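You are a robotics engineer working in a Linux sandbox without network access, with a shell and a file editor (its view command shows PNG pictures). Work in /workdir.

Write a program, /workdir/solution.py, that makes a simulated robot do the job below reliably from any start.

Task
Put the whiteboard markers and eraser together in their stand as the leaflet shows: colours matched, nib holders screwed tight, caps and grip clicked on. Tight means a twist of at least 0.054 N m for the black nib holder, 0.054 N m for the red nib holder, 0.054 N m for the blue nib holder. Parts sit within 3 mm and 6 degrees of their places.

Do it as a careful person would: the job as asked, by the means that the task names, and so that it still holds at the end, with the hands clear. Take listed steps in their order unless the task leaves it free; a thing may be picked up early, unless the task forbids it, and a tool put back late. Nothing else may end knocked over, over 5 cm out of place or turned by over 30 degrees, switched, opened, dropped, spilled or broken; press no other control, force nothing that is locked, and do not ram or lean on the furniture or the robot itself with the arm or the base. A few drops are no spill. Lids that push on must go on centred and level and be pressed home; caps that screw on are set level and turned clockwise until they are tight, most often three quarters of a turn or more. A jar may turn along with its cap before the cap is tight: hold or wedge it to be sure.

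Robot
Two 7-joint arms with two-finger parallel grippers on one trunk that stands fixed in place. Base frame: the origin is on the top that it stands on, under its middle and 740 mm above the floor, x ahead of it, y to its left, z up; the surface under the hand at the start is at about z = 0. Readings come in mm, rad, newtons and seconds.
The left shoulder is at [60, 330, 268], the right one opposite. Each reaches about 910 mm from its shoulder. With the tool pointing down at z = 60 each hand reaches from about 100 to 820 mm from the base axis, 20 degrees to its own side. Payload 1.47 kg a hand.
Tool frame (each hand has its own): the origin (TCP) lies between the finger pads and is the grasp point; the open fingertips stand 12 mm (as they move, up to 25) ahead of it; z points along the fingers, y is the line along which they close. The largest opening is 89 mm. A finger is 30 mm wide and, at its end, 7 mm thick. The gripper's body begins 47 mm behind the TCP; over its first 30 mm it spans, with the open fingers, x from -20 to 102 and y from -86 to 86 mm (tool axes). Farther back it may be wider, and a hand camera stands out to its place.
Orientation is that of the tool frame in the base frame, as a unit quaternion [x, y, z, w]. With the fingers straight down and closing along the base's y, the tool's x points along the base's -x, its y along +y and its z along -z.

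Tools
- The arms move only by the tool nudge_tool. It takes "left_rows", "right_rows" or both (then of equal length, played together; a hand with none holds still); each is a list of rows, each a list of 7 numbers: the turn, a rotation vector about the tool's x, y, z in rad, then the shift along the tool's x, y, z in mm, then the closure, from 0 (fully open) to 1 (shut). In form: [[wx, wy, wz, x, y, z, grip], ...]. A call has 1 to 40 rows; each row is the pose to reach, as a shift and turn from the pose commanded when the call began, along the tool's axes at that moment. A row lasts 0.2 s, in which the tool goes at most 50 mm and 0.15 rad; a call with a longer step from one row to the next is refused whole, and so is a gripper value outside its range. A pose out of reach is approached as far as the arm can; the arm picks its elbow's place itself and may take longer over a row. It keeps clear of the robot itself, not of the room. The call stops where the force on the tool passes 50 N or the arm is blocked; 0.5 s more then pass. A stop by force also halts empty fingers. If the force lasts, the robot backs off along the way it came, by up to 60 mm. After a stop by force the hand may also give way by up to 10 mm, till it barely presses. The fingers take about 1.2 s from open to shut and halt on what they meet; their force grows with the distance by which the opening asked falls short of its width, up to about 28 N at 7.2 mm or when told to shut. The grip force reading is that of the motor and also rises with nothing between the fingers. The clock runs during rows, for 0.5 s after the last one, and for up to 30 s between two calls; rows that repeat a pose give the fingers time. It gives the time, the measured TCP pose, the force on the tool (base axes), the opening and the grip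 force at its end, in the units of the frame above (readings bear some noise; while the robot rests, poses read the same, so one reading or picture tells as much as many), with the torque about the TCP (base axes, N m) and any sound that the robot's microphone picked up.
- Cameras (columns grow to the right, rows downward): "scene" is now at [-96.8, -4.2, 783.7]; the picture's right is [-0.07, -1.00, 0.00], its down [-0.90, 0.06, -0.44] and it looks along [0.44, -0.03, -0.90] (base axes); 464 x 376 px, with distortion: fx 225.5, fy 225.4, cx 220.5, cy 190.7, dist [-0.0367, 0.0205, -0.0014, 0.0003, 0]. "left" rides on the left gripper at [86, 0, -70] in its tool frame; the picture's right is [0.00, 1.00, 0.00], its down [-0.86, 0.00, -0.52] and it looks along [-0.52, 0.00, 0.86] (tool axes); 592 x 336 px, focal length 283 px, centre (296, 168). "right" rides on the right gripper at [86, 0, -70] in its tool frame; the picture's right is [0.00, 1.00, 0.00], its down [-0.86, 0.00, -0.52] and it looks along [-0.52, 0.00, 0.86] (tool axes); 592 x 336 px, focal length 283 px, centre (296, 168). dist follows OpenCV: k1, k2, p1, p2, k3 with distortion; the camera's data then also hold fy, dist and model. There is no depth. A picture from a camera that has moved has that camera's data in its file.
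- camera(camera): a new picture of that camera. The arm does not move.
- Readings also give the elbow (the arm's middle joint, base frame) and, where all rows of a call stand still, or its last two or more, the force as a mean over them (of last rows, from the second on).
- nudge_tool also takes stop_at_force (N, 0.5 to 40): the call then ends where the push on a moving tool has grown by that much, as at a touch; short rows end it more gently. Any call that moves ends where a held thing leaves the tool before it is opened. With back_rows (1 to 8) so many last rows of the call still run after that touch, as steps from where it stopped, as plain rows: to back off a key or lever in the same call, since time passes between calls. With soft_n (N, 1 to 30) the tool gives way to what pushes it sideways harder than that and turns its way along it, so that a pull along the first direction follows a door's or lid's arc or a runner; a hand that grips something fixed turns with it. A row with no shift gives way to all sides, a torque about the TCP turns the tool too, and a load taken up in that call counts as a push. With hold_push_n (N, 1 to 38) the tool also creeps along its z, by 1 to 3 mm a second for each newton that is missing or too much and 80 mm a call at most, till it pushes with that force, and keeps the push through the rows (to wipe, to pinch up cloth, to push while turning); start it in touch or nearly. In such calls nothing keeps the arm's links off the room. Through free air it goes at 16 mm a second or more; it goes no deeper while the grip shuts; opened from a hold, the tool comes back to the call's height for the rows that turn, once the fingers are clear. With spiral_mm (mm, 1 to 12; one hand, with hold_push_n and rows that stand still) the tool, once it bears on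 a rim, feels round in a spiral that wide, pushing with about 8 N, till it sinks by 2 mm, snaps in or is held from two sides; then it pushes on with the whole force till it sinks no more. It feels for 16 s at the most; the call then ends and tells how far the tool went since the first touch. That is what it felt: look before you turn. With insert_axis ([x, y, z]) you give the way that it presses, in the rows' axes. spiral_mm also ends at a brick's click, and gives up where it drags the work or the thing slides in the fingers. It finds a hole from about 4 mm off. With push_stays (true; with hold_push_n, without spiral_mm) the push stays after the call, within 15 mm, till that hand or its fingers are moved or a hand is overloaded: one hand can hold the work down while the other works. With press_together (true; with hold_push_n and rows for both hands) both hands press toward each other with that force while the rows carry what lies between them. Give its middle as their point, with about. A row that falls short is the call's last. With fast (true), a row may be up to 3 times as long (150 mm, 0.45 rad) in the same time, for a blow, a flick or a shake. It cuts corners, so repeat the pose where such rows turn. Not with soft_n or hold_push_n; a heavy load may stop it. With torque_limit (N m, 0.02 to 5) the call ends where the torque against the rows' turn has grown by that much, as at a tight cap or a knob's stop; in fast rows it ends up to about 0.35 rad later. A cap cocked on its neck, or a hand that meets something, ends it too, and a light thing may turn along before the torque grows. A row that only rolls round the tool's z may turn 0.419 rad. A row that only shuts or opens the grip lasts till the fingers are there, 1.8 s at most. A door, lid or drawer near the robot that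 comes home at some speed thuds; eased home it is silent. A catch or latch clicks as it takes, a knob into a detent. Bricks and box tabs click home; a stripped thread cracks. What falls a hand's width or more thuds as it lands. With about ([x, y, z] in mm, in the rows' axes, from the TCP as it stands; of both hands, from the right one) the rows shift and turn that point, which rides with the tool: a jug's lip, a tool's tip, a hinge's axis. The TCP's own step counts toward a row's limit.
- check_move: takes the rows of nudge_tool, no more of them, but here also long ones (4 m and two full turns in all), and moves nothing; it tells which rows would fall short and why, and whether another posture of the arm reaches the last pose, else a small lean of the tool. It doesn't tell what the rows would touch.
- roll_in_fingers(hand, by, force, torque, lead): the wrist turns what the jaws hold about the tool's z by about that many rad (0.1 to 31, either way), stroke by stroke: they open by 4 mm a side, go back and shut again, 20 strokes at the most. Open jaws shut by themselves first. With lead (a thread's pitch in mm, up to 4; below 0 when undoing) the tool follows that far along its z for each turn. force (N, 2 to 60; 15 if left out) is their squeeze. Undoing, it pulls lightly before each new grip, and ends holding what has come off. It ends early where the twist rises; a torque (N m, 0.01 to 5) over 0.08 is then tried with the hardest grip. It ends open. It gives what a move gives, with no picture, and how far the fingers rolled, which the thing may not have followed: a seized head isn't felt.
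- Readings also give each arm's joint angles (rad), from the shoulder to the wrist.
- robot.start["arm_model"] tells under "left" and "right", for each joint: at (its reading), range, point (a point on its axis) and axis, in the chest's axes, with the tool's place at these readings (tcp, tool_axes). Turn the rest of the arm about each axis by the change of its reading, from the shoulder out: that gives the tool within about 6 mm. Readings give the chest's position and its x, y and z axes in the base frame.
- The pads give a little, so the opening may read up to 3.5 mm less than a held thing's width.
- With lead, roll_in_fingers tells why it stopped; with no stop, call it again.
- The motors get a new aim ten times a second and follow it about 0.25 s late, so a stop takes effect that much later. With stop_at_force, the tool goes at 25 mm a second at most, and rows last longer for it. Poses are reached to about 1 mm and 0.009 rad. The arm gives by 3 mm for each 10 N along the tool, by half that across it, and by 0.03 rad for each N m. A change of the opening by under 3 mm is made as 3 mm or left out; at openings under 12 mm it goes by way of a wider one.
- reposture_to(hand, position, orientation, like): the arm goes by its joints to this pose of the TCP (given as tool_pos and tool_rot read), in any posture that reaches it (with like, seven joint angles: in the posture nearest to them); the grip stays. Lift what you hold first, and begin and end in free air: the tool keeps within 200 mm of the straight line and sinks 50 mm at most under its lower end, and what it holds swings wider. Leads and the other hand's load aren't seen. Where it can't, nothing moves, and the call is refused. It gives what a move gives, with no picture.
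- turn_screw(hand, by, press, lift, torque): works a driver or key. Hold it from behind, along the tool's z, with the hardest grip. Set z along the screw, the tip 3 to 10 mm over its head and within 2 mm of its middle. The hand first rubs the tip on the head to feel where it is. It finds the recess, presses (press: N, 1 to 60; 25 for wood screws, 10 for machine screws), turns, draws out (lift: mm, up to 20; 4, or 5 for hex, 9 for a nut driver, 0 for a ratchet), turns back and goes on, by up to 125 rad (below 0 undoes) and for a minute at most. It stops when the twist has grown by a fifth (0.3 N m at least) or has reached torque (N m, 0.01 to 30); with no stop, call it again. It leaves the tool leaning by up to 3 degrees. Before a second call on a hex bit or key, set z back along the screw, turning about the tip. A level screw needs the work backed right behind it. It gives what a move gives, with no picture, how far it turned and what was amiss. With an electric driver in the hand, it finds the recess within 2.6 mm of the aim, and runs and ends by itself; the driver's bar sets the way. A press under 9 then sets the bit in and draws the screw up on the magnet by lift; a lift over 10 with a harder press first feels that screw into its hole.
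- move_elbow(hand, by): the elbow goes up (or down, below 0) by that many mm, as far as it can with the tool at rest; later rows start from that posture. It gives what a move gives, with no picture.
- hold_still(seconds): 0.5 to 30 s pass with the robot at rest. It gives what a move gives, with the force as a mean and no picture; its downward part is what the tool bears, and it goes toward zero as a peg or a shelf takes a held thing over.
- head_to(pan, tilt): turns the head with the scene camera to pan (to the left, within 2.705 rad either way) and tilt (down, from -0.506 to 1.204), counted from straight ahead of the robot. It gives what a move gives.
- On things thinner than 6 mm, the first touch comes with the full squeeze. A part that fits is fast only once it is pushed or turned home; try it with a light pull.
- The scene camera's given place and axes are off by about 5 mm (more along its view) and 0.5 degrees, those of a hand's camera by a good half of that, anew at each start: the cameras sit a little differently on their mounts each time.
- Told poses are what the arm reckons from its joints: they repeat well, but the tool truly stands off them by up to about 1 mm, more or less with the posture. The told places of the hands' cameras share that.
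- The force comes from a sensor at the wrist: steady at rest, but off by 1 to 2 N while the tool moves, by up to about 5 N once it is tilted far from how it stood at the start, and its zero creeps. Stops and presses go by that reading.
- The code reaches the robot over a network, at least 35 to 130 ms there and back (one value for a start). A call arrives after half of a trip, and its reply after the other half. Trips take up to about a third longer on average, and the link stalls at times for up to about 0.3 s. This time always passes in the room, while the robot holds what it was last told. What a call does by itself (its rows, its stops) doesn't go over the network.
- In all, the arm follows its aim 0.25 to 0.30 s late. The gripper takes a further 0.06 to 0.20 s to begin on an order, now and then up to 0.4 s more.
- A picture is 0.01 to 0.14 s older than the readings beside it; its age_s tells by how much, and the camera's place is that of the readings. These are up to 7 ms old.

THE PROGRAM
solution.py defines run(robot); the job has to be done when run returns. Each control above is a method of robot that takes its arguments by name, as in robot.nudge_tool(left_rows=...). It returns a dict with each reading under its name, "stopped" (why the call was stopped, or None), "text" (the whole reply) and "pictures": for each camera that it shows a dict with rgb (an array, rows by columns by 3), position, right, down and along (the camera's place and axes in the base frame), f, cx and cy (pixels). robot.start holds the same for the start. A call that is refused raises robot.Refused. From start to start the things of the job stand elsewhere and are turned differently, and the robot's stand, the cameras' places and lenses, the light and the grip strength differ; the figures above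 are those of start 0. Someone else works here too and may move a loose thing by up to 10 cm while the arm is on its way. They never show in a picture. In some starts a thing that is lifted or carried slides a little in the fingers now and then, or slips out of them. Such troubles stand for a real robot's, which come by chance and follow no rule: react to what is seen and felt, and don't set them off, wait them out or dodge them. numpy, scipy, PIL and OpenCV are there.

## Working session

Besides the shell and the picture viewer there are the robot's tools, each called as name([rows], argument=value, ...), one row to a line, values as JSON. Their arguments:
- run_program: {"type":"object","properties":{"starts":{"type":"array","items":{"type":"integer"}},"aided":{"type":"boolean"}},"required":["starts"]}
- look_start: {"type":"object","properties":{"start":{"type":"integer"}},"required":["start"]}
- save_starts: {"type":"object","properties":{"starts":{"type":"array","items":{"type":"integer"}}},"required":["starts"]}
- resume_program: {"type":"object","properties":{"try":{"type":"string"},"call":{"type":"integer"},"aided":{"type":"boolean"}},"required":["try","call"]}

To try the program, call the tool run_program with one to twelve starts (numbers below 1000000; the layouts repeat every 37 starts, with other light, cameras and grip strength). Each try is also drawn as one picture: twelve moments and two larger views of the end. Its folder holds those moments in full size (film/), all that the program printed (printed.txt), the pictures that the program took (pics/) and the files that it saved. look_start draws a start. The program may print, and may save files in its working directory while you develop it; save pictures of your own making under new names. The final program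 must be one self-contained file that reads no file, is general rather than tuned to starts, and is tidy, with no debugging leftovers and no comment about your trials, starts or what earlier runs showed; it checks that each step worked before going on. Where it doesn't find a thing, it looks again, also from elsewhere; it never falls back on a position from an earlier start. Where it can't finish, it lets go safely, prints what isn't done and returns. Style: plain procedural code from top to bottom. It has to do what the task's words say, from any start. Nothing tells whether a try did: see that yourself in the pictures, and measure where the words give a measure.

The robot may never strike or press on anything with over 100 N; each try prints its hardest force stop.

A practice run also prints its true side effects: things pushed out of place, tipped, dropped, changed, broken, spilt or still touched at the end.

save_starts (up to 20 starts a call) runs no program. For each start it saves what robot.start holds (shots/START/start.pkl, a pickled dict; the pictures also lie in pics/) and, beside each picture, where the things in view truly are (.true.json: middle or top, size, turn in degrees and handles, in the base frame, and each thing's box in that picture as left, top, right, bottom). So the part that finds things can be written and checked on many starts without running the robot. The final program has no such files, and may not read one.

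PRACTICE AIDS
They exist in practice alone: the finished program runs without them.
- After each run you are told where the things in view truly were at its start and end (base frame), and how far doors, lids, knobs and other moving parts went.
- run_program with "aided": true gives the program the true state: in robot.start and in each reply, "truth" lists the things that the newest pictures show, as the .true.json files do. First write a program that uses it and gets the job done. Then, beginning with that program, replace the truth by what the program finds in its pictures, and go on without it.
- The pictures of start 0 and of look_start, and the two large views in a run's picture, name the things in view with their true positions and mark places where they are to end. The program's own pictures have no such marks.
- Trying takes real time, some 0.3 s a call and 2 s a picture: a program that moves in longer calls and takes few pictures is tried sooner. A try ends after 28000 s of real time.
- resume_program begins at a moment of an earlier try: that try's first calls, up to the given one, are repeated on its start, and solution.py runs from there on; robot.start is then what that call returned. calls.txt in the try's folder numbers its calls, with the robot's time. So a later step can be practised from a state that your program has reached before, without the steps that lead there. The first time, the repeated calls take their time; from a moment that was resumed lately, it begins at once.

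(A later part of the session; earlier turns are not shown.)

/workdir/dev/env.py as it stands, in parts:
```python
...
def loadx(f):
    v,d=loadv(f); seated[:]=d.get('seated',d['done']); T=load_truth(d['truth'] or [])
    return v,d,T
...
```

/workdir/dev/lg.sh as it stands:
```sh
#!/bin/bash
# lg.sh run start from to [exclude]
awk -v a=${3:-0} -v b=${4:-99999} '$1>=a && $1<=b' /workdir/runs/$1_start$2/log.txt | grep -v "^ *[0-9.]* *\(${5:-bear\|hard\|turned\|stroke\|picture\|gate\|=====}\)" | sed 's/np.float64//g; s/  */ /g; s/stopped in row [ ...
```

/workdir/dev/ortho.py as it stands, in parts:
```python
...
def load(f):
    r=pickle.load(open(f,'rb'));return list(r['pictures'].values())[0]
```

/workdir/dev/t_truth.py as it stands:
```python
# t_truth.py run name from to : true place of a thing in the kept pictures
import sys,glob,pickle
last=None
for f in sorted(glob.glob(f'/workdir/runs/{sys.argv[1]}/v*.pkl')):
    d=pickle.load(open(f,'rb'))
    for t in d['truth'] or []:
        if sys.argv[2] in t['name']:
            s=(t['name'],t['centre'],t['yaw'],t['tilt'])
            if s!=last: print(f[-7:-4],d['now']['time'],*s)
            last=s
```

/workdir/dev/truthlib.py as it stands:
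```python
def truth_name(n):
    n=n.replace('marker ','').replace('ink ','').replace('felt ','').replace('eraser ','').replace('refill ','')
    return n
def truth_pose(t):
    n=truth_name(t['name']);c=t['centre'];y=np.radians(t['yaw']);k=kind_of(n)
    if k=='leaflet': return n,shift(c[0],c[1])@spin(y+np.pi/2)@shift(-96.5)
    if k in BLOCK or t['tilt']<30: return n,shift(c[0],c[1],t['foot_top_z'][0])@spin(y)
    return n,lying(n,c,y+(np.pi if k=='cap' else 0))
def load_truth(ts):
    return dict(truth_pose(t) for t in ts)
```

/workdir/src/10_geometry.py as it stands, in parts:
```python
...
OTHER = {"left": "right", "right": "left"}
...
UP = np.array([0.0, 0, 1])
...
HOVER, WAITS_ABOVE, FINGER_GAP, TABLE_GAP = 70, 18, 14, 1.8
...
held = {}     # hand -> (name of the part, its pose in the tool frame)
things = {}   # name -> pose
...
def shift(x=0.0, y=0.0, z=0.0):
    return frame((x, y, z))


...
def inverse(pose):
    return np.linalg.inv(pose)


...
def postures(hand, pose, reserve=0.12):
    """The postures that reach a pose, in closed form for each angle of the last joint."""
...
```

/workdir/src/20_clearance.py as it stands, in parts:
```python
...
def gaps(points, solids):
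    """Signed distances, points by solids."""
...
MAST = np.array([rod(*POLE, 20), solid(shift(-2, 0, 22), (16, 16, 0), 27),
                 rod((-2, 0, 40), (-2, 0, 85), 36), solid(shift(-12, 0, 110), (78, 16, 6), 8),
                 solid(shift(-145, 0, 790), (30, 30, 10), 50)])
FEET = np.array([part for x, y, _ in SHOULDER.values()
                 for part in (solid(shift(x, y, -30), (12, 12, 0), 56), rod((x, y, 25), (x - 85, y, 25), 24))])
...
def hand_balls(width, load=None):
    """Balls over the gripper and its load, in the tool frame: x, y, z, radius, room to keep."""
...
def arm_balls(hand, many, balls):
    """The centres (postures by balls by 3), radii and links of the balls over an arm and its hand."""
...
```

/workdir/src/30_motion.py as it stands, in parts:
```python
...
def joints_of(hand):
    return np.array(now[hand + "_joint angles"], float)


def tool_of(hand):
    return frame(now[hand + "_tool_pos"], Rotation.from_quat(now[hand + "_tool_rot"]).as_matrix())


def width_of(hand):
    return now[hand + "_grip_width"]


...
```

```bash
cd /workdir; cat dev/env.py; cat dev/t_v.py; ls runs/028_start1 | head; ls runs/028_start1/film | head -20
```

```text
import glob,sys
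sys.path.insert(0,'/workdir/dev')
_src=''.join(open(f).read() for f in ['/workdir/src/10_geometry.py','/workdir/src/05_debug.py']+sorted(glob.glob('/workdir/src/[2-9]*.py'))+['/workdir/dev/truthlib.py'])
exec(compile(_src.replace('open("log.txt", "w")','sys.stdout'),'all','exec'))
open('/tmp/all.py','w').write(_src)
from layouts import layout
def reset():
    for d in(now,opening,held,things,room,slots,mounting,balance,tints,last_seen,trust): d.clear()
    done.clear();racked.clear()
def start(s):
    reset();st=pickle.load(open(f'/workdir/shots/{s}/start.pkl','rb'));now.update(st);return st
def show(view,items=(),scale=2,mask=True,crop=None,flip=None):
    im=np.clip(255*(view['rgb'][:,:,::-1]/2.4)**.75,0,255).astype(np.uint8)
    if mask: im[view['seen']<.5]//=2
    im=cv2.resize(im,None,fx=scale,fy=scale,interpolation=cv2.INTER_CUBIC)
    for shape,pose,col in items:
        for c,pieces in shape:
            p,n=outline(view,pieces,pose,1.5);p=carry(pose,p);p=p[carry(view['to_camera'],p)[:,2]>10]
            for u in ((project(view,p)+.5)*scale-.5).round().astype(int):
                if 0<=u[0]<im.shape[1] and 0<=u[1]<im.shape[0]: im[u[1],u[0]]=col
    if crop is not None:
        u=((project(view,np.array(crop[0],float))+.5)*scale).astype(int);r=crop[1]
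        im=cv2.copyMakeBorder(im,2*r,2*r,2*r,2*r,0);u=np.clip(u+2*r,r,np.array(im.shape[1::-1])-r);im=im[u[1]-r:u[1]+r,u[0]-r:u[0]+r]
    return np.ascontiguousarray(im[::-1,::-1]) if view['camera']!='scene' else im
def sheet(ims,cols,out='/workdir/view/a.png',labels=None):
    h=max(i.shape[0] for i in ims);w=max(i.shape[1] for i in ims);S=np.zeros((h*((len(ims)+cols-1)//cols),w*cols,3),np.uint8)
    for k,i in enumerate(ims):
        S[k//cols*h:k//cols*h+i.shape[0],k%cols*w:k%cols*w+i.shape[1]]=i
        if labels: cv2.putText(S,str(labels[k]),(k%cols*w+3,k//cols*h+13),0,.45,(0,255,255),1)
    cv2.imwrite(out,S)
def loadv(f,state=True):
    d=pickle.load(open(f,'rb'));now.update(d['now']);d['picture']['rgb']=cv2.imdecode(d['picture']['rgb'],1)
    if state:
        for k in('things','held','room','slots','mounting'): globals()[k].clear();globals()[k].update(d[k])
        done[:]=d['done'];racked[:]=d['racked']
    return prepare(d['camera'],d['picture']),d
def yaw(p): return heading_of(p[:3,0])
def rack_of(T):
    a,b=T['blue barrel'][:3,3],T['red barrel'][:3,3]; c=T['blue cartridge'][:3,3]; k=T['black barrel'][:3,3]
    p=(c+k)/2;p[2]=0; return frame(p)@spin(heading_of(b-a))
def default_slots():
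    slots.update({c+' '+k:(x,RACK_ROWS[k]) for k,cs in(('barrel',('blue','black','red')),('cartridge',('red','blue','black'))) for c,x in zip(cs,RACK_COLUMNS)})
def files(run): return sorted(glob.glob(f'/workdir/runs/{run}/v*.pkl'))
def loadx(f):
    v,d=loadv(f); seated[:]=d.get('seated',d['done']); T=load_truth(d['truth'] or [])
    return v,d,T
def load_state(f):
    """state from truth, for pictures of oracle runs"""
    v,d,T=loadx(f); s=int(f.split('start')[1].split('/')[0]); L=load_truth(layout(s).values()); default_slots()
    if 'stand' in T: things['stand']=T['stand']
    things.setdefault('stand',L['stand']); things['rack']=rack_of(L); H=[h[0] for h in held.values()]
    for n in T:
        if n not in seated+racked+H and n!='leaflet' and (kind_of(n) in PROFILE and T[n][2,3]>7 and is_upright(T[n]) or n in('pad','grip') and T[n][2,3]>20): seated.append(n); things[n]=T[n]
    for n in racked: things[n]=L[n]
    TRUTH[0]=d['truth']
    if '/01' in f or '/02' in f and int(f.split('runs/')[1][:3])<25:
        h=v['camera']
        if h in mounting: mounting[h]=mounting[h]@shift(z=-2.1); v=prepare(h,d['picture'])
    return v,d,T,L
# t_v.py run ids [scale] [cols] : picture with believed (yellow), truth (green) and refit (magenta) stand, plus believed parts
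import sys
exec(open('/workdir/dev/env.py').read())
run=sys.argv[1]; ids=eval(sys.argv[2]); sc=float(sys.argv[3]) if len(sys.argv)>3 else 1; cols=int(sys.argv[4]) if len(sys.argv)>4 else 2
ims=[]
for i in ids:
    v,d,T=loadx(f'/workdir/runs/{run}/v{i:03d}.pkl')
    items=[]
    for n in things:
        if n not in('leaflet',) and not (n=='rack' and not racked): items.append((shape_of(n),things[n],(0,255,255)))
    for h,(n,g) in held.items(): items.append((shape_of(n),tool_of(h)@g,(255,255,0)))
    if 'stand' in things:
        p,s,a,si=match_holder(v,'stand',things['stand']); items.append((shape_of('stand'),p,(255,0,255)))
        if 'stand' in T: print(i,'believed-true',(inverse(T['stand'])@things['stand'])[:2,3],'fit-true',(inverse(T['stand'])@p)[:2,3],'%.2f %.2f %.2f'%(s,a,si))
    ims.append(show(v,items,sc))
sheet(ims,cols,labels=ids)
calls.txt
film
film.png
log.txt
pics
printed.txt
solution.py
v001.pkl
v002.pkl
v003.pkl
00_0s.png
01_50s.png
02_98s.png
03_177s.png
04_274s.png
05_429s.png
06_620s.png
07_767s.png
08_945s.png
09_1230s.png
10_1519s.png
11_1732s.png
```

```bash
cd /workdir; grep -n "picture" runs/028_start1/log.txt | awk '$2>1260 && $2<1300' ; cat > dev/t_ref.py <<'E'
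# for each refused reposture: model gaps by cause
import sys,re
exec(open('/workdir/dev/env.py').read())
def parts(hand,q,width,other_q):
    balls=hand_balls(width); c,r,l=arm_balls(hand,q[None],balls); c=c[0]; mv=l>0
    oc,orr,ol=arm_balls(OTHER[hand],other_q[None],hand_balls(60)); oc=oc[0]
    D=np.linalg.norm(c[:,None]-oc[None],axis=2)-r[:,None]-orr[None]; D[~mv]=999; i,j=np.unravel_index(D.argmin(),D.shape)
    G=gaps(c,np.vstack([MAST,FEET]))-r[:,None]; G[~mv]=999; a,b=np.unravel_index(G.argmin(),G.shape)
    S=np.linalg.norm(c[:,None]-c[None],axis=2)-r[:,None]-r[None]+18*((l[:,None]==7)&(l[None]==4)); S[(l[:,None]-l[None])<3]=999; m,n=np.unravel_index(S.argmin(),S.shape)
    return "other %.0f (b%d l%d/b%d l%d) mast %.0f (b%d l%d/%d) self %.0f (b%d l%d/b%d l%d)"%(D.min(),i,l[i],j,ol[j],G.min(),a,l[a],b,S.min(),m,l[m],n,l[n])
for run in sys.argv[1:]:
  for d in sorted(glob.glob(f'/workdir/runs/{run}*')):
    seen=set(); last=None; Q={}
    lines=open(d+'/log.txt').read().splitlines()
    for k,line in enumerate(lines):
        w=line.split()
        if len(w)>2 and w[1]=='picture': last=int(w[2])
        if 'off the way' in line and ' None ' in line and 'refused' in lines[k-1]:
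            hand=w[4]; A=[np.array(x.split(),float) for x in re.findall(r'\[([^\]]*)\]',line)]
            if tuple(A[0]) in seen: continue
            seen.add(tuple(A[0]))
            nxt=next((int(x.split()[2]) for x in lines[k:] if len(x.split())>2 and x.split()[1]=='picture'),last)
            out=[]
            for p in (last,nxt):
                D=pickle.load(open(f'{d}/v{p:03d}.pkl','rb'))['now']; out.append(np.array(D[OTHER[hand]+'_joint angles']))
            print(d[-11:],w[0],hand,A[0],'oq1 %.1f/%.1f'%(out[0][0],out[1][0]),parts(hand,A[0],D[hand+'_grip_width'],out[1]))
E
python3 dev/t_ref.py 028 | cut -c1-200
```

```text
/028_start1 477.4 right [ 0.   -0.25  0.    1.55  0.    1.7  -2.63] oq1 1.2/1.4 other 46 (b6 l1/b68 l7) mast 179 (b6 l1/8) self 95 (b31 l7/b23 l4)
/028_start1 477.4 right [-0.2  -0.25 -0.    1.55  0.    1.7  -2.63] oq1 1.2/1.4 other 33 (b6 l1/b68 l7) mast 179 (b6 l1/8) self 95 (b31 l7/b23 l4)
/028_start1 1211.0 left [ 0.67  0.31  1.14  2.28 -0.41  0.77  0.8 ] oq1 -1.5/-1.5 other 80 (b36 l7/b3 l0) mast 11 (b24 l5/0) self 94 (b31 l7/b23 l4)
/028_start1 1289.9 left [ 1.32  0.61  0.08  1.24 -0.05  1.29  0.87] oq1 -2.0/-2.0 other -26 (b52 l7/b6 l1) mast 150 (b13 l2/0) self 94 (b31 l7/b23 l4)
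/028_start1 1298.7 left [ 1.06  0.68  0.5   1.21 -0.31  1.33  1.01] oq1 -2.0/-2.0 other -30 (b52 l7/b6 l1) mast 164 (b37 l7/8) self 94 (b31 l7/b23 l4)
/028_start1 1316.7 left [ 1.58  0.64 -0.32  1.2   0.2   1.33  1.01] oq1 -2.0/-2.0 other -16 (b52 l7/b6 l1) mast 115 (b13 l2/0) self 94 (b31 l7/b23 l4)
/028_start1 1331.1 left [ 1.58  0.64 -0.32  1.22  0.2   1.31  0.49] oq1 -2.0/-2.0 other -31 (b52 l7/b6 l1) mast 115 (b13 l2/0) self 95 (b31 l7/b23 l4)
/028_start1 1331.1 left [ 1.47  0.6  -0.21  1.26  0.17  1.29  0.97] oq1 -2.0/-2.0 other 6 (b52 l7/b6 l1) mast 135 (b13 l2/0) self 94 (b31 l7/b23 l4)
/028_start1 1345.3 left [ 1.44  0.63 -0.1   1.22  0.06  1.3   2.13] oq1 -2.0/-2.0 other -13 (b33 l7/b6 l1) mast 132 (b13 l2/0) self 99 (b31 l7/b23 l4)
/028_start1 1364.4 left [ 1.33  0.63  0.06  1.2  -0.04  1.32  1.4 ] oq1 -2.0/-2.0 other -1 (b30 l7/b6 l1) mast 146 (b13 l2/0) self 95 (b31 l7/b23 l4)
/028_start1 1374.8 left [ 0.85  0.8   0.9   1.19 -0.61  1.42  1.15] oq1 -2.0/-2.0 other -29 (b52 l7/b6 l1) mast 168 (b37 l7/8) self 94 (b31 l7/b23 l4)
/028_start1 1383.5 left [ 0.94  0.73  0.69  1.22 -0.43  1.38  1.29] oq1 -2.0/-2.0 other -13 (b52 l7/b6 l1) mast 160 (b37 l7/8) self 95 (b31 l7/b23 l4)
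/028_start1 1492.9 left [ 1.18  0.63  0.29  1.24 -0.17  1.3  -0.63] oq1 -2.5/-2.5 other -26 (b36 l7/b6 l1) mast 167 (b40 l7/8) self 101 (b34 l7/b23 l4)
/028_start1 1492.9 left [ 1.12  0.52  0.33  1.41 -0.17  1.24 -0.37] oq1 -2.5/-2.5 other -3 (b36 l7/b7 l1) mast 171 (b6 l1/6) self 101 (b31 l7/b23 l4)
/028_start1 1519.2 left [ 1.8   0.72 -0.68  1.2   0.44  1.36  0.63] oq1 -2.5/-2.5 other -12 (b25 l5/b11 l2) mast 81 (b13 l2/0) self 95 (b31 l7/b23 l4)
/028_start1 1531.3 left [ 1.16  0.65  0.34  1.19 -0.21  1.33  2.27] oq1 -2.5/-2.5 other -9 (b26 l5/b11 l2) mast 167 (b13 l2/0) self 100 (b31 l7/b23 l4)
/028_start1 1531.3 left [ 1.12  0.53  0.28  1.36 -0.09  1.23  2.2 ] oq1 -2.5/-2.5 other 23 (b26 l5/b11 l2) mast 171 (b6 l1/6) self 100 (b31 l7/b23 l4)
/028_start1 1550.7 left [ 1.48  0.63 -0.15  1.22  0.09  1.3  -0.77] oq1 -2.5/-2.5 other -30 (b36 l7/b6 l1) mast 127 (b13 l2/0) self 101 (b32 l7/b23 l4)
/028_start1 1550.7 left [ 1.37  0.58 -0.05  1.29  0.07  1.26 -0.04] oq1 -2.5/-2.5 other 18 (b26 l5/b11 l2) mast 149 (b13 l2/0) self 99 (b31 l7/b23 l4)
/028_start1 1550.7 left [ 1.34  0.56 -0.01  1.32  0.07  1.24  0.2 ] oq1 -2.5/-2.5 other 19 (b26 l5/b11 l2) mast 155 (b13 l2/0) self 97 (b31 l7/b23 l4)
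/028_start1 1560.3 left [ 1.71  0.68 -0.53  1.21  0.33  1.33  1.99] oq1 -2.5/-2.5 other -7 (b25 l5/b11 l2) mast 96 (b13 l2/0) self 98 (b31 l7/b23 l4)
/028_start1 1590.6 left [ 1.01  0.44  0.37  1.6   0.07  0.91 -0.8 ] oq1 -2.5/-2.5 other -15 (b36 l7/b7 l1) mast 172 (b6 l1/6) self 101 (b32 l7/b23 l4)
/028_start1 1592.4 left [ 1.    0.47  0.38  1.54  0.04  0.97 -0.5 ] oq1 -2.5/-2.5 other 5 (b36 l7/b7 l1) mast 172 (b6 l1/6) self 101 (b34 l7/b23 l4)
/028_start1 1604.8 left [ 0.94  0.73  0.7   1.2  -0.45  1.36 -0.49] oq1 -2.5/-2.5 other -24 (b36 l7/b6 l1) mast 168 (b40 l7/8) self 101 (b34 l7/b23 l4)
/028_start1 1606.5 left [ 0.94  0.75  0.62  1.16 -0.24  1.28 -0.16] oq1 -2.5/-2.5 other 15 (b28 l5/b8 l1) mast 171 (b39 l7/8) self 99 (b31 l7/b23 l4)
028_start30 593.9 left [ 0.62 -0.62  0.84  0.32 -0.38  1.6  -0.9 ] oq1 -1.5/-1.5 other 506 (b6 l1/b5 l0) mast 176 (b6 l1/6) self 100 (b32 l7/b23 l4)
028_start30 1696.1 right [-0.6   0.45  1.99  2.52  0.9   0.58 -1.88] oq1 -1.5/-1.5 other 124 (b52 l7/b6 l1) mast 62 (b68 l7/0) self 84 (b19 l4/b8 l1)
028_start34 1180.4 right [ 0.29 -0.53 -0.59  2.9  -0.43  1.45  0.  ] oq1 -1.5/-1.5 other 495 (b6 l1/b5 l0) mast 73 (b56 l7/7) self 28 (b53 l7/b1 l0)
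028_start34 1186.4 right [ 0.65 -0.72 -0.97  2.88 -0.6   1.59  0.21] oq1 -1.5/-1.5 other 508 (b6 l1/b5 l0) mast 71 (b56 l7/7) self 26 (b53 l7/b1 l0)
```

```bash
cd /workdir; W=170 dev/lg.sh 028 30 380 1000 'picture\|gate\|bear\|tap\|follow\|noted\|stroke\|turned\|hard\|shown' | head -70
```

```text
 381.5 down cartridge False [-0.2 -0.32 0.14] [0.5 0.1 0. ] 11.5
 385.6 ===== black nib holder
 385.6 plan black nib holder left (0.2, (0.39), (0.95))
 390.7 shade blue cap 1.02 -0.70
 390.7 moved black nib holder [225.38 -73.68 14.79] [221.39 -66.37 14.79]
 390.7 plan black nib holder left (0.2, (0.3), (1.0))
 394.0 shade blue cap 0.97 -0.63
 401.6 gripped black nib holder left 20.4 [-0.49 -0.26 -0.41] [0. 0. 0.6]
 405.4 hold black nib holder [-2.85 -0.19 1.78] 1 w 20.4 reposture_to
 407.7 hold black nib holder [-2.47 0.24 1.76] 1 w 20.4 reposture_to
 410.3 off the way left None [ 1.15 -1.08 0.79 2.43 -0.68 1.27 1.47] [ 1.47 -0.83 0.67 2.4 -0.91 1.52 1.67]
 411.5 hold black nib holder [-2.97 -0.31 1.82] -0 w 20.4 reposture_to
 411.5 off the way left None [ 1.55 -0.83 0.57 2.35 -0.97 1.57 1.61] [ 1.76 -0.74 0.46 2.33 -1.06 1.71 1.68]
 413.8 hold black nib holder [-3.31 0.66 1.52] -0 w 20.4 reposture_to
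 413.8 off the way left None [ 1.59 -1. 0.83 2.17 -0.74 1.91 1.47] [ 1.96 -0.7 0.74 2.12 -0.89 2.18 1.7 ]
 415.0 hold black nib holder [-3.06 0.26 1.52] -0 w 20.4 reposture_to
 416.1 hold black nib holder [-2.99 -0.15 1.64] -0 w 20.4 reposture_to
 417.2 hold black nib holder [-3.6 0.18 0.97] -1 w 20.4 reposture_to
 418.3 hold black nib holder [-2.83 0.45 1.86] 1 w 20.4 reposture_to
 420.4 hold black nib holder [-3.44 0.49 2.11] 1 w 20.4 
 421.6 hold black nib holder [-3.19 0.13 1.26] 0 w 20.4 
 423.9 hold black nib holder [-3.04 0.47 2.27] -0 w 20.4 
 423.9 felt True 3.3 [-0.6 -0.6 1.2]
 424.7 hold black nib holder [-3.53 0.34 2.08] 1 w 20.4 
 425.7 hold black nib holder [-3.01 0.47 2.02] 1 w 20.4 
 428.6 hold black nib holder [-3.08 0.17 1.14] 1 w 20.4 
 428.6 down nib holder True [-0.33 0.5 0. ] [-0.4 0.5 1.2] 20.4
 429.6 hold black nib holder [-3.63 0.16 1.37] 1 w 20.4 
 431.2 hold black nib holder [-2.75 0.48 2.18] 2 w 20.4 
 432.9 hold black nib holder [-3.59 0.19 1.83] 0 w 20.4 
 434.5 hold black nib holder [-3.49 0.31 2.06] 1 w 20.4 
 436.1 hold black nib holder [-3.61 -0.11 1.9 ] 1 w 20.4 
 437.7 hold black nib holder [-2.87 0.36 1.85] 2 w 20.4 
 439.3 hold black nib holder [-3.7 0.76 2.06] 2 w 20.4 
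 440.2 hold black nib holder [-2.7 0.28 1.58] 2 w 20.4 
 546.5 screwed black nib holder True [('barrel', -48.0, [8.0, 94.0], 0), ('holder', 2.0, [88.0, 132.0], 0)]
 548.1 ===== red nib holder
 548.1 plan red nib holder left (0.0, (1.14), (0.89))
 582.0 SHORT red nib holder [-0.28 0.26 30.39]
 583.4 plan red nib holder left (0.0, (1.37), (0.76))
 593.9 refused reposture_to it found no way there; nothing moved
 593.9 off the way left None [ 0.62 -0.62 0.84 0.32 -0.38 1.6 -0.9 ] [ 0.62 -0.16 0.86 0.35 -0.37 1.86 -1.37]
 610.9 SHORT red nib holder [-10.48 -1.44 13.69]
 612.6 plan red nib holder left (0.0, (1.27), (0.72))
 635.4 SHORT red nib holder [-0.18 -0.58 30.59]
 636.9 plan red nib holder right (0.0, (1.34), (0.72))
 662.7 SHORT red nib holder [-12.08 -1.4 16.09]
 664.3 plan red nib holder left (0.0, (1.46), (0.75))
 672.4 no way left [-1.49 0.1 -0.11 1.55 0.01 1.34 -0.59] [-1.76 -0.77 -2.43 1.54 -0.98 1.52 -0.66]
 672.4 not arrived left [-1.76 -0.77 -2.43 1.54 -0.98 1.52 -0.66] [-1.49 0.1 -0.11 1.55 0.01 1.34 -0.59]
 672.4 plan red nib holder right (0.8, (1.18), (0.33))
 687.1 shade red cap 0.47 -0.66
 687.1 shade black cap 0.11 0.59
 691.5 SHORT red nib holder [ 0.36 -0.23 34.02]
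 692.7 plan red nib holder right (0.8, (1.07), (0.39))
 695.9 shade black cap 0.05 0.77
 703.6 gripped red nib holder right 20.8 [-0.25 -0.34 -0.48] [-0.3 0. -0.8]
 727.8 felt True 0.4 [ 0.4 -0.1 2. ]
 732.9 down nib holder True [-0.1 1.15 -0.1 ] [0.1 0.1 1. ] 20.4
 838.4 screwed red nib holder True [('barrel', 153.0, [8.0, 94.0], 0), ('holder', -167.0, [88.0, 132.0], 0)]
 840.0 ===== blue nib holder
 840.0 plan blue nib holder left (0.0, (0.75), (0.77))
 870.7 gripped blue nib holder left 20.4 [ 0.03 -0.15 0.09] [0. 0.3 1.6]
 872.5 hold blue nib holder [-2.43 -0.08 2.43] 0 w 20.4 
 877.0 hold blue nib holder [-3.36 -0.76 2.18] 1 w 20.4 reposture_to
 879.1 hold blue nib holder [-3.13 -0.56 2.99] 1 w 20.4 
 880.8 hold blue nib holder [-2.39 -0.39 2.6 ] 2 w 20.4 
 883.0 hold blue nib holder [-2.75 -0.81 1.35] 4 w 20.4 
 883.0 felt True 3.0 [-1.1 -0.7 2.6]
 883.9 hold blue nib holder [-2.86 -0.19 1.72] 3 w 20.4 
```

```bash
cd /workdir; grep -n "SHORT" runs/028_start*/log.txt | cut -c1-120; head -c 1500 runs/028_start30/calls.txt; wc runs/028_start30/calls.txt
```

```text
runs/028_start30/log.txt:256: 582.0 SHORT red nib holder [-0.28  0.26 30.39]
runs/028_start30/log.txt:263: 610.9 SHORT red nib holder [-10.48  -1.44  13.69]
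runs/028_start30/log.txt:268: 635.4 SHORT red nib holder [-0.18 -0.58 30.59]
runs/028_start30/log.txt:272: 662.7 SHORT red nib holder [-12.08  -1.4   16.09]
runs/028_start30/log.txt:285: 691.5 SHORT red nib holder [ 0.36 -0.23 34.02]
runs/028_start30/log.txt:1109:1795.0 SHORT pad [-0.25 -0.34 12.83]
runs/028_start34/log.txt:569:1164.2 SHORT red cap [10.68 -0.86 15.05]
runs/028_start34/log.txt:575:1175.1 SHORT red cap [ 9.15 -1.26 14.45]
runs/028_start34/log.txt:601:1196.3 SHORT red cap [14.29  2.4  16.19]
1 2.7 s reposture_to
2 5.0 s reposture_to
3 5.2 s camera
4 8.2 s reposture_to
5 10.2 s reposture_to
6 11.6 s reposture_to
7 11.7 s camera
8 15.1 s reposture_to
9 17.4 s reposture_to
10 17.5 s camera
11 21.6 s reposture_to
12 23.1 s reposture_to
13 24.6 s reposture_to
14 24.8 s camera
15 28.9 s reposture_to
16 29.0 s camera
17 31.7 s reposture_to
18 33.4 s reposture_to
19 35.0 s nudge_tool
20 36.0 s nudge_tool
21 36.1 s camera
22 39.0 s reposture_to
23 41.4 s reposture_to
24 43.2 s reposture_to
25 45.3 s reposture_to
26 47.6 s reposture_to
27 49.6 s reposture_to
28 51.1 s reposture_to
29 53.4 s reposture_to
30 55.4 s reposture_to
31 55.5 s camera
32 58.4 s reposture_to
33 59.8 s reposture_to
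34 61.3 s reposture_to
35 62.7 s reposture_to
36 63.9 s reposture_to
37 64.0 s camera
38 69.5 s nudge_tool
39 71.8 s reposture_to
40 74.1 s reposture_to
41 74.2 s camera
42 76.9 s nudge_tool
43 80.5 s nudge_tool
44 81.9 s nudge_tool
45 84.6 s nudge_tool
46 86.5 s reposture_to
47 88.0 s reposture_to
48 89.5 s reposture_to
49 91.0 s reposture_to
50 92.2 s reposture_to
51 94.3 s nudge_tool
52 94.4 s camera
53 95.5 s nudge_tool
54 98.1 s nudge_tool
55 99.1 s nudge_tool
56 100.2 s nudge_tool
57 101.3 s nudge_tool
58 102.9 s nudge_tool
59 104.5 s nudge_tool
60 106.1 s nudge_tool
61 108.9 s nudge_tool
62 109.9 s nudge_tool
63 111.9 s nudge_tool
64 112.1 s camera
65 116.7 s nudge_tool
66 120.6 s reposture_to
67 122.9 s reposture_to
68 124.5 s reposture_to
69 126.8 s reposture_to
70 129.2 s repostu 1467  5868 35237 runs/028_start30/calls.txt
```

```bash
cd /workdir; cat > dev/t_short.py <<'E'
import sys,re
exec(open('/workdir/dev/t_ref.py').read().split("for run in")[0])
for run in sys.argv[1:]:
  for d in sorted(glob.glob(f'/workdir/runs/{run}*')):
    lines=open(d+'/log.txt').read().splitlines(); pics=[]
    for k,line in enumerate(lines):
        w=line.split()
        if len(w)>2 and w[1]=='picture': pics.append((int(w[2]),w[3]))
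        if 'SHORT' in line:
            name=line.split('SHORT ')[1].split(' [')[0]; off=np.array(re.findall(r'\[([^\]]*)\]',line)[0].split(),float)
            v,D,T=loadx(f'{d}/v{pics[-1][0]:03d}.pkl'); hand=pics[-1][1]; above=tool_of(hand)
            dirn=-UP if abs(off[0])+abs(off[1])<1.5 else above[:3,2]
            stop=shift(*(dirn*HOVER+off))@above
            P=postures(hand,stop,0); q=P[np.argmin(np.linalg.norm(P-joints_of(hand),axis=1))]
            print(d[-11:],pics[-1],name,off,'stop',stop[:3,3].round(),'z',stop[:3,2],'x',stop[:3,0],'w %.0f'%width_of(hand),q,'oq1 %.1f'%joints_of(OTHER[hand])[0]); print('      ',parts(hand,q,width_of(hand),joints_of(OTHER[hand])))
E
python3 dev/t_short.py 028 026 025| cut -c1-220
```

```text
028_start30 (31, 'left') red nib holder [-0.28  0.26 30.39] stop [  -1. -225.   62.] z [ 0.57  0.07 -0.82] x [-0.81 -0.1  -0.58] w 35 [ 1.49  0.78  0.54  1.55 -0.91  1.4  -0.66] oq1 -1.5
       other 34 (b68 l7/b1 l0) mast 27 (b18 l3/0) self 101 (b34 l7/b23 l4)
028_start30 (32, 'left') red nib holder [-10.48  -1.44  13.69] stop [ -13. -226.   45.] z [ 0.57  0.06 -0.82] x [-0.81 -0.1  -0.58] w 35 [-0.49 -1.1   2.11  1.58  0.34  1.12 -1.36] oq1 -1.5
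       other 43 (b68 l7/b1 l0) mast 26 (b16 l3/0) self 97 (b32 l7/b23 l4)
028_start30 (33, 'left') red nib holder [-0.18 -0.58 30.59] stop [  -1. -224.   62.] z [ 0.58  0.07 -0.81] x [-0.81 -0.09 -0.58] w 35 [ 1.23  0.98  0.97  1.53 -1.22  1.63 -0.56] oq1 -1.5
       other 35 (b68 l7/b1 l0) mast 50 (b56 l7/7) self 101 (b34 l7/b23 l4)
028_start30 (34, 'right') red nib holder [-12.08  -1.4   16.09] stop [ -14. -225.   47.] z [ 0.57  0.06 -0.82] x [-0.81 -0.08 -0.58] w 35 [-2.53 -0.79 -1.24  2.95 -0.93  1.46  0.21] oq1 -1.5
       other 343 (b16 l3/b8 l1) mast 42 (b68 l7/8) self 45 (b53 l7/b0 l0)
028_start30 (35, 'right') red nib holder [ 0.36 -0.23 34.02] stop [  -4. -225.   63.] z [ 0.78  0.09 -0.62] x [0.61 0.07 0.79] w 35 [-1.67  0.79 -1.55  2.86  0.37  1.25  2.27] oq1 -1.5
       other 452 (b68 l7/b0 l0) mast 46 (b52 l7/8) self 41 (b40 l7/b0 l0)
028_start30 (53, 'right') pad [-0.25 -0.34 12.83] stop [ 203. -343.   43.] z [ 0.01  0.   -1.  ] x [ 0.41 -0.91  0.  ] w 58 [ 1.14 -0.41 -0.92  2.94  2.49 -0.55 -1.15] oq1 -1.5
       other 498 (b23 l4/b6 l1) mast 51 (b37 l7/7) self 31 (b52 l7/b1 l0)
028_start34 (41, 'right') red cap [10.68 -0.86 15.05] stop [ 150. -406.   46.] z [-0.56  0.07 -0.83] x [ 0.82 -0.1  -0.57] w 49 [-0.49 -0.31  0.09  2.98 -0.16  1.05 -0.17] oq1 -1.5
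       other 491 (b7 l1/b6 l1) mast 37 (b53 l7/7) self 31 (b53 l7/b0 l0)
028_start34 (42, 'right') red cap [ 9.15 -1.26 14.45] stop [ 149. -407.   45.] z [-0.56  0.07 -0.83] x [ 0.82 -0.1  -0.56] w 49 [-0.15 -0.32 -0.31  2.98 -0.29  1.07 -0.07] oq1 -1.5
       other 491 (b6 l1/b6 l1) mast 36 (b53 l7/7) self 31 (b53 l7/b0 l0)
028_start34 (43, 'right') red cap [14.29  2.4  16.19] stop [ 157. -402.   47.] z [-0.66 -0.06 -0.75] x [ 0.75  0.07 -0.66] w 43 [ 0.63 -0.27 -0.94  2.89 -0.45  1.19  0.03] oq1 -1.5
       other 507 (b6 l1/b5 l0) mast 40 (b54 l7/7) self 32 (b53 l7/b0 l0)
```

```bash
cd /workdir; W=200 dev/lg.sh 028 17 690 790 'picture\|gate\|noted' | head -70
```

```text
 697.9 follow stand [2.6 1.47] -0.1 sup 0.97 agr 0.94 sight 0.52 r 246 steep 0.29
 697.9 moved blue nib holder [ 375.31 -109.27 14.79] [ 368.73 -108.58 14.79]
 697.9 plan blue nib holder right (0.2, (0.31), (0.9))
 701.8 follow stand [2.01 3.13] 0.1 sup 0.99 agr 0.95 sight 0.43 r 257 steep 0.35
 708.5 gripped blue nib holder right 20.8 [-0.6 0.05 -0.11] [ 0.3 0. -0.4]
 717.9 follow stand [-3.31 -2.62] 0.0 sup 0.95 agr 0.88 sight 0.10 r 202 steep 0.95
 722.2 felt True -2.0 [ 1.2 -0.7 2.7]
 727.1 down nib holder True [ 0.34 0.02 -0.2 ] [-0.1 0.4 1.7] 20.4
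 728.1 tap -0.3 [279.8 -50.6] [ 1.8 -2.1 10.5]
 729.6 tap -0.4 [280.7 -50.3] [ 0.7 -2.7 12.6]
 731.2 tap 0.7 [279.7 -48.9] [ 1.5 -3.8 17.4]
 732.8 tap 0.9 [278.5 -49.1] [ 2.4 -2. 14.1]
 734.4 tap -0.2 [278.8 -51.8] [ 2.2 -1.6 10.5]
 735.9 tap -0.3 [280.1 -51.4] [ 1.4 -1.4 9.6]
 738.3 bear [0. 0. 0.] [0.1 0.4 0.1] [ 0.2 -1.2 1.2] []
 739.2 *  (right hand): the force on the tool passed its limit at 53 N (the readings are from after the stop) []
 751.5 follow stand [-0.72 1.9 ] 1.9 sup 0.91 agr 0.98 sight 0.71 r 231 steep 0.92
 751.5 shown blue nib holder 0.00
 751.5 follow stand [-0.3 0.02] 0.0 sup 0.91 agr 0.98 sight 0.70 r 230 steep 0.92
 751.5 shown blue nib holder 0.00
 751.5 NOT IN PLACE blue nib holder
 751.5 find 1 blue nib holder spot [200. -50. 10.] doubt 1714
 756.4 follow stand [-0.21 1.35] -0.0 sup 0.98 agr 1.00 sight 0.65 r 273 steep 0.68
 756.4 plan blue nib holder None (0.2, (0.31), (0.9))
 782.9 gripped blue nib holder left 20.8 [-0.3 0.46 0.2 ] [ 0.4 -0.3 0.8]
 784.7 hold blue nib holder [2.78 9. 0.4 ] -4 w 20.8 
 788.9 hold blue nib holder [2.41 9.18 0.56] -7 w 20.8 reposture_to
```

```bash
cd /workdir; awk '$2>726 && $2<752' runs/028_start17/calls.txt | tr '\n' ';'; grep "picture" runs/028_start17/log.txt | awk '$1>700 && $1<790'; python3 dev/t_truth.py 028_start17 "blue nib holder" 2>&1 | tail -12 | cut -c1-150
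```

```text
445 727.1 s nudge_tool;446 728.1 s nudge_tool;447 729.6 s nudge_tool;448 731.2 s nudge_tool;449 732.8 s nudge_tool;450 734.4 s nudge_tool;451 735.9 s nudge_tool;452 737.5 s nudge_tool;453 738.3 s nudge_tool;454 739.2 s nudge_tool;455 740.8 s nudge_tool;456 746.1 s nudge_tool;457 747.4 s reposture_to;458 749.0 s reposture_to;459 750.5 s reposture_to;460 751.5 s reposture_to;461 751.5 s camera; 701.8 picture 41 right
 717.9 picture 42 right
 751.5 picture 43 right
 751.5 picture 44 right
 756.4 picture 45 right
 776.5 picture 46 left
001 10.4 blue nib holder [167.0, -224.0, 9.0] -125.0 105
040 697.9 blue nib holder [383.0, -125.0, 9.0] -27.0 105
042 717.9 blue nib holder [261.0, -42.0, 142.0] -35.0 1
043 751.5 blue nib holder [152.0, -35.0, 9.0] -135.0 105
047 817.1 blue nib holder [379.0, -140.0, 9.0] -179.0 105
049 839.3 blue nib holder [256.0, -41.0, 139.0] 144.0 2
050 872.3 blue nib holder [258.0, -42.0, 115.0] 145.0 0
051 954.1 blue nib holder [257.0, -42.0, 110.0] -5.0 0
061 1144.8 blue nib holder [258.0, -42.0, 110.0] -4.0 0
```

```bash
cd /workdir; python3 dev/t_v.py 028_start17 "[42,43]" 1.5 1; python3 - <<'E'
exec(open('/workdir/dev/env.py').read())
v,d,T=loadx('/workdir/runs/028_start17/v042.pkl'); h='right'; n,g=held[h]; t=tool_of(h)
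print(t.round(2)); print(inverse(g)[:3,3], joints_of(h)); print((inverse(things['stand'])@t)[:3].round(2))
print('mine',(t@g)[:3,3],'true',T[n][:3,3]); 
for k in T: print(k,T[k][:3,3].round(1),end='; ')
E
```

```text
42 believed-true [1.34 2.54] fit-true [-1.96 -0.09] 0.95 0.88 0.10
43 believed-true [ 1.13 -2.6 ] fit-true [ 0.47 -0.67] 0.91 0.98 0.71
[[ -0.17   0.42  -0.89 279.2 ]
 [  0.07   0.91   0.41 -50.5 ]
 [  0.98   0.    -0.18 134.  ]
 [  0.     0.     0.     1.  ]]
[-21.17   0.    15.97] [-0.36  0.7   0.79  2.09  0.52  1.53 -2.47]
[[  0.04   0.97   0.26  -9.3 ]
 [  0.18  -0.26   0.95 -12.25]
 [  0.98   0.    -0.18 134.  ]]
mine [259.97 -41.52 118.1 ] true [261. -42. 120.]
stand [271. -41.   0.]; black barrel [ 243. -158.    8.]; black cartridge [ 243. -158.   12.]; red barrel [ 252. -101.    8.]; red cartridge [ 253. -100.   12.]; blue barrel [262. -44.   8.]; blue cartridge [262. -44.  12.]; pad [408.   0.   0.]; black nib holder [ 243. -158.   88.]; black cap [ 329.7 -274.    10.5]; red nib holder [ 252. -101.   88.]; red cap [ 94.  -36.4  10.5]; blue nib holder [261. -42. 120.]; blue cap [ 319.6 -321.    10.5]; grip [ 491. -218.    0.]; rack [268. 276.   0.]; 
```

View /workdir/view/a.png

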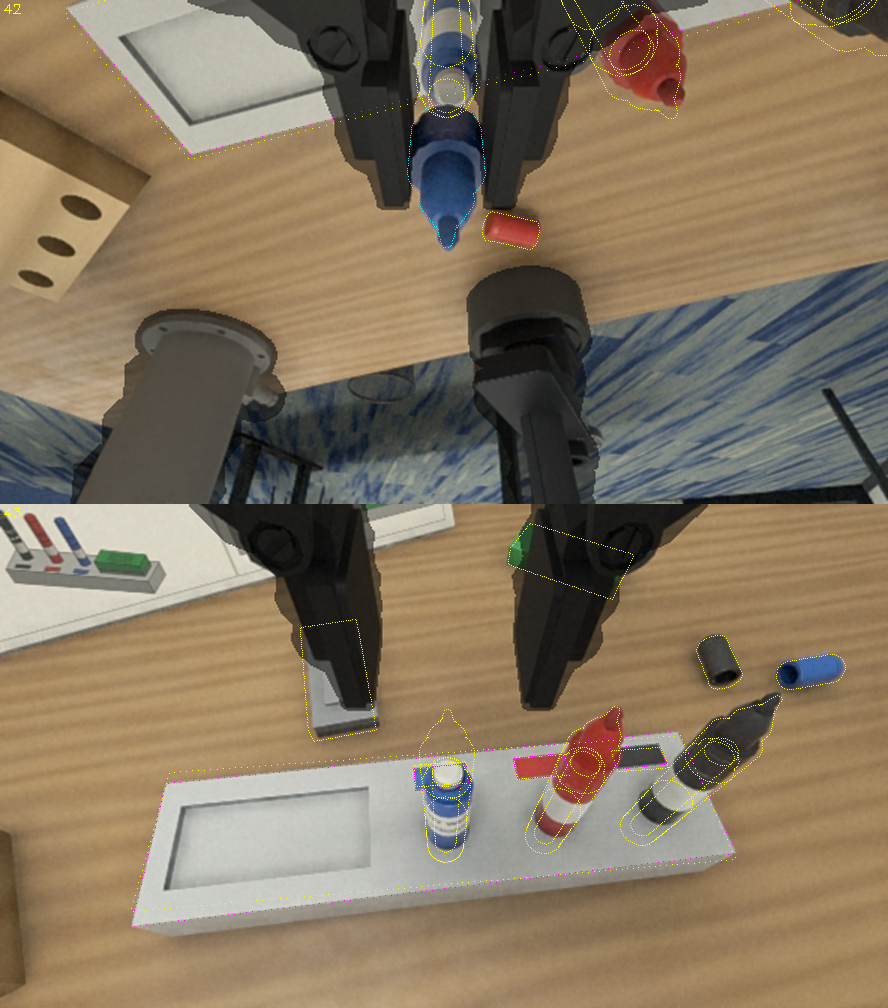

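```bash
cd /workdir; f(){ t=$(grep "screwed.*False" runs/028_start$1/log.txt | head -1 | awk '{print $1}'); awk -v t=$t '$1>=t-'$2' && $1<=t' runs/028_start$1/log.txt | grep -v "picture\|noted" | sed 's/  */ /g; s/nib holder//; s/\[ *-\?[0-9.]* -\?[0-9.]* -\?[0-9.]* -\?[0-9.]* -\?[0-9.]* -\?[0-9.]* -\?[0-9.]* *\]//' | cut -c1-170; }; echo 34; f 34 22; echo 30; f 30 16;  echo 1; f 1 18
```

```text
34
 723.1 bear [ -0. -0. -30.] [ 1.1 -2.2 31.8] [ 0.3 -0.8 -0.2] []
 723.9 bear [ -0. -0. -30.] [ 0.8 -2. 30.6] [ 0.1 -0.3 0. ] []
 724.7 bear [ -0. -0. -30.] [ 1. -2. 30.6] [0. 0. 0.] []
 725.5 bear [ -0. -0. -30.] [ 0.9 -2.2 29.2] [0. 0. 0.] []
 726.3 bear [ -0. -0. -30.] [ 0.5 -1. 29.9] [ 0.3 -0.5 0.1] []
 727.1 bear [0. 0. 0.] [ 1.8 -0.9 23.6] [ 1.45 2.52 -2.5 ] []
 727.9 bear [0. 0. 0.] [ 1.7 -1.3 23.4] [ 1.45 2.62 -2.5 ] []
 728.6 bear [0. 0. 0.] [ 1.9 -1.5 23.3] [ 1.45 2.62 -2.5 ] []
 729.4 bear [0. 0. 0.] [ 2.1 -1.3 23.2] [ 1.45 2.52 -2.5 ] []
 730.2 bear [0. 0. 0.] [ 1.9 -1.3 23.4] [ 1.45 2.52 -2.5 ] []
 731.0 bear [0. 0. 0.] [ 1.9 -1.6 23.3] [ 1.45 2.52 -2.5 ] []
 731.8 bear [0. 0. 0.] [ 1.8 -1.4 23.2] [ 1.45 2.52 -2.5 ] []
 732.6 bear [0. 0. 0.] [ 1.7 -1.4 23.3] [ 1.45 2.52 -2.5 ] []
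 733.4 bear [0. 0. 0.] [ 1.8 -1.4 23.2] [ 1.45 2.52 -2.5 ] []
 734.2 bear [0. 0. 0.] [ 2. -1.5 23. ] [ 1.45 2.52 -2.5 ] []
 735.0 bear [0. 0. 0.] [ 1.9 -1.5 23. ] [ 1.45 2.52 -2.5 ] []
 735.7 bear [0. 0. 0.] [ 2.1 -1.4 23.2] [ 1.45 2.52 -2.5 ] []
 736.5 bear [0. 0. 0.] [ 2. -1.6 23.2] [ 1.45 2.42 -2.5 ] []
 737.3 bear [0. 0. 0.] [ 1.8 -1.5 23.1] [ 1.45 2.42 -2.5 ] []
 744.5 * nudge_tool stopped in row 9 (left hand): the held thing left the tool; the commanded pose is now the measured one []
 744.5 screwed red  False [('barrel', -177.0, [8.0, 95.0], 2), ('holder', 164.0, [90.0, 135.0], 3)]
30
1385.4 bear [ 9.13 4.07 -32. ] [-5.8 -2.1 32. ] [0. 0. 0.] []
1386.2 bear [ 9.13 4.07 -32. ] [-5.7 -2.2 32. ] [0. 0. 0.] []
1387.0 hard [ 6.19 0.71 -2.2 ] [-5.8 -2.1 32. ] [-0.21, 0.45, 0.02] 0.0 [('barrel', 125.0, [7.0, 94.0], 3), ('holder', -40.0, [89.0, 134.0], 3)]
1388.0 bear [ -0. -0. -30.] [-4.4 -1.8 30.2] [-0.6 -0.3 0. ] []
1388.8 bear [ -0. -0. -30.] [-3.9 -1.1 29.9] [-0.5 0. 0.3] []
1389.6 bear [ -0. -0. -30.] [-2.6 -0.4 29.8] [-0.5 -0.2 0. ] []
1390.4 bear [ -0. -0. -30.] [-2.4 -0.3 29.7] [-0.2 -0.3 -0.3] []
1391.2 bear [ -0. -0. -30.] [-1.2 -0.1 29.7] [-0.5 -0.1 0. ] []
1392.0 bear [0. 0. 0.] [ 0.6 0.1 20.3] [ 2.49 -0.19 -2.2 ] []
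1392.8 bear [0. 0. 0.] [ 1.8 -0.2 10. ] [ 0.69 -0.59 -1.7 ] []
1393.7 bear [0. 0. 0.] [2.6 1.3 1.7] [ 0.59 -0.79 -1.5 ] []
1394.5 bear [0. 0. 0.] [2.4 0.4 0.4] [ 1.09 -0.59 -1.4 ] []
1395.3 bear [0. 0. 0.] [ 2.2 -1.5 0.7] [ 0.59 0.01 -1.7 ] []
1396.1 bear [0. 0. 0.] [ 2.5 -1.3 0.9] [ 0.69 -0.39 -1.7 ] []
1396.9 bear [0. 0. 0.] [ 1.2 -1. 0. ] [-0.21 0.41 -0.9 ] []
1400.8 screwed blue  False [('barrel', 124.0, [8.0, 94.0], 0), ('holder', -40.0, [90.0, 134.0], 0)]
1
 455.2 turned [-0.16 -0.52 4.5 ] [0.3 2.5 6.8] [0.13, 0.12, 0.01]
 456.0 bear [0. 0. 0.] [ 0.3 -0.1 2.2] [-0.06 0.58 -1.22] []
 456.9 bear [0. 0. 0.] [1.6 0. 0.9] [ 0.74 0.08 -1.22] []
 462.0 stroke black  left 8.7 of 2.9 14.0 [ 0. -0.1 0.1]  [('barrel', 112.0, [8.0, 94.0], 0), ('holder', 169.0, [91.0, 135.0], 0)]
 464.3 turned [0.64 0.38 3.5 ] [-0.1 1.1 6.1] [0.1, 0.08, 0.01]
 465.1 bear [0. 0. 0.] [ 1.2 -0.9 2.8] [ 0.14 -0.62 -1.68] []
 466.2 bear [0. 0. 0.] [-0.1 -1.3 0.8] [-0.76 0.18 -1.68] []
 471.1 screwed black  False [('barrel', 97.0, [8.0, 94.0], 0), ('holder', 3.0, [90.0, 134.0], 0)]
```

```bash
cd /workdir; g(){ awk '$1>='$2' && $1<='$3 runs/028_start$1/log.txt | grep "stroke\|hard\|screwed\|turned" | sed 's/  */ /g; s/nib holder//; s/\[ *-\?[0-9.]* -\?[0-9.]* -\?[0-9.]* -\?[0-9.]* -\?[0-9.]* -\?[0-9.]* -\?[0-9.]* *\]//; s/barrel/b/; s/holder/h/; s/[(),'"'"']//g; s/\.0\b//g' | cut -c1-130; }; echo 30; g 30 1180 1401 | awk '!/hard/ || n++%3==0' | tail -42; echo 34; g 34 600 745 | grep -v turned | awk '!/hard/ || n++%3==0'
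```

```text
30
1192.1 hard [ 5.29 0.61 -1.9 ] [-6. -2.9 31.6] [-0.28 0.49 0.03] 0.01 [b 124 [7 95] 3 h 36 [89 134] 3]
1229.3 hard [ 5.39 0.81 -1.9 ] [-5.9 -2.3 31.3] [-0.25 0.48 0.03] 0.01 [b 124 [7 95] 3 h 36 [89 134] 3]
1266.3 hard [ 5.49 0.81 -1.9 ] [-5.8 -2.1 31.4] [-0.25 0.5 0.03] 0.01 [b 125 [7 95] 3 h 36 [89 134] 3]
1283.8 stroke blue  right 32.8 of 4.1 14.4 [-0.1 0. 0. ]  [b 125 [8 94] 0 h 37 [90 134] 0]
1297.7 hard [ 5.49 0.51 -2. ] [-4.4 -3.5 32.3] [-0.41 0.31 0.03] 0 [b 125 [7 94] 3 h -18 [89 134] 3]
1300.9 hard [ 5.89 0.31 -2.1 ] [-5.8 -2.8 30.6] [-0.28 0.48 0.03] 0 [b 125 [7 95] 3 h -40 [89 134] 3]
1337.9 hard [ 6.09 0.61 -2.2 ] [-5.9 -2.3 32. ] [-0.22 0.47 0.03] 0 [b 125 [7 94] 3 h -40 [89 134] 3]
1374.8 hard [ 6.19 0.71 -2.2 ] [-5.8 -2.4 32. ] [-0.18 0.46 0.02] 0 [b 125 [7 94] 3 h -40 [89 134] 3]
1400.8 screwed blue  False [b 124 [8 94] 0 h -40 [90 134] 0]
34
 606.7 stroke red  left 12.3 of 4.1 14.1 [ 0.4 -0.1 0.2]  [b -156 [8 94] 0 h 111 [91 135] 0]
 621.1 stroke red  left 16.4 of 4.1 14.4 [-0.1 0.1 -0.2]  [b -170 [8 94] 1 h -11 [91 135] 1]
 644.2 stroke red  left 20.5 of 4.1 14.4 [0.2 0.1 0. ]  [b 180 [8 94] 0 h -133 [90 134] 0]
 655.2 hard [-0.85 3.02 -1.98] [ 0.8 -4.8 30.8] [-0.15 -0.19 0] -0.01 [b 179 [7 94] 2 h -153 [89 134] 2]
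 661.5 hard [-0.55 5.92 -1.98] [ 3.1 -5.5 31.6] [-0.24 -0.21 0.01] -0.01 [b 178 [7 95] 4 h 153 [89 135] 3]
 665.5 hard [ 1.15 6.52 -2.08] [ 4.2 -8. 31.7] [-0.4 -0.46 0.04] -0.01 [b 178 [7 95] 4 h 110 [89 134] 4]
 668.6 hard [ 0.65 6.42 -2.08] [ 3.5 -8.5 32.8] [-0.45 -0.37 0.03] -0.01 [b 178 [7 95] 4 h 109 [89 134] 4]
 671 hard [ 0.55 6.42 -2.08] [ 3.5 -8.8 32.6] [-0.41 -0.36 0.03] -0.01 [b 179 [7 95] 4 h 109 [89 134] 4]
 694.7 stroke red  left 24.6 of 4.1 14.1 [ 0.2 -0.1 0.2]  [b 177 [8 94] 0 h 107 [90 134] 0]
 708.1 hard [-0.75 4.12 -2.3 ] [ 2. -3.3 31.7] [-0.06 -0.18 0.01] -0.01 [b 177 [7 94] 2 h 54 [88 134] 2]
 713.7 hard [ 0.85 6.22 -2.3 ] [ 4. -8.1 30.6] [-0.39 -0.39 0.04] -0.01 [b 177 [7 95] 4 h -1 [88 134] 4]
 716.8 hard [ 0.75 6.12 -2.4 ] [ 4.2 -8. 31.3] [-0.45 -0.39 0.04] -0.01 [b 178 [7 95] 4 h -7 [88 134] 4]
 720 hard [ 0.75 6.12 -2.4 ] [ 3.6 -8.7 31.4] [-0.38 -0.29 0.03] -0.01 [b 178 [7 95] 4 h -8 [88 134] 4]
 744.5 screwed red  False [b -177 [8 95] 2 h 164 [90 135] 3]
```

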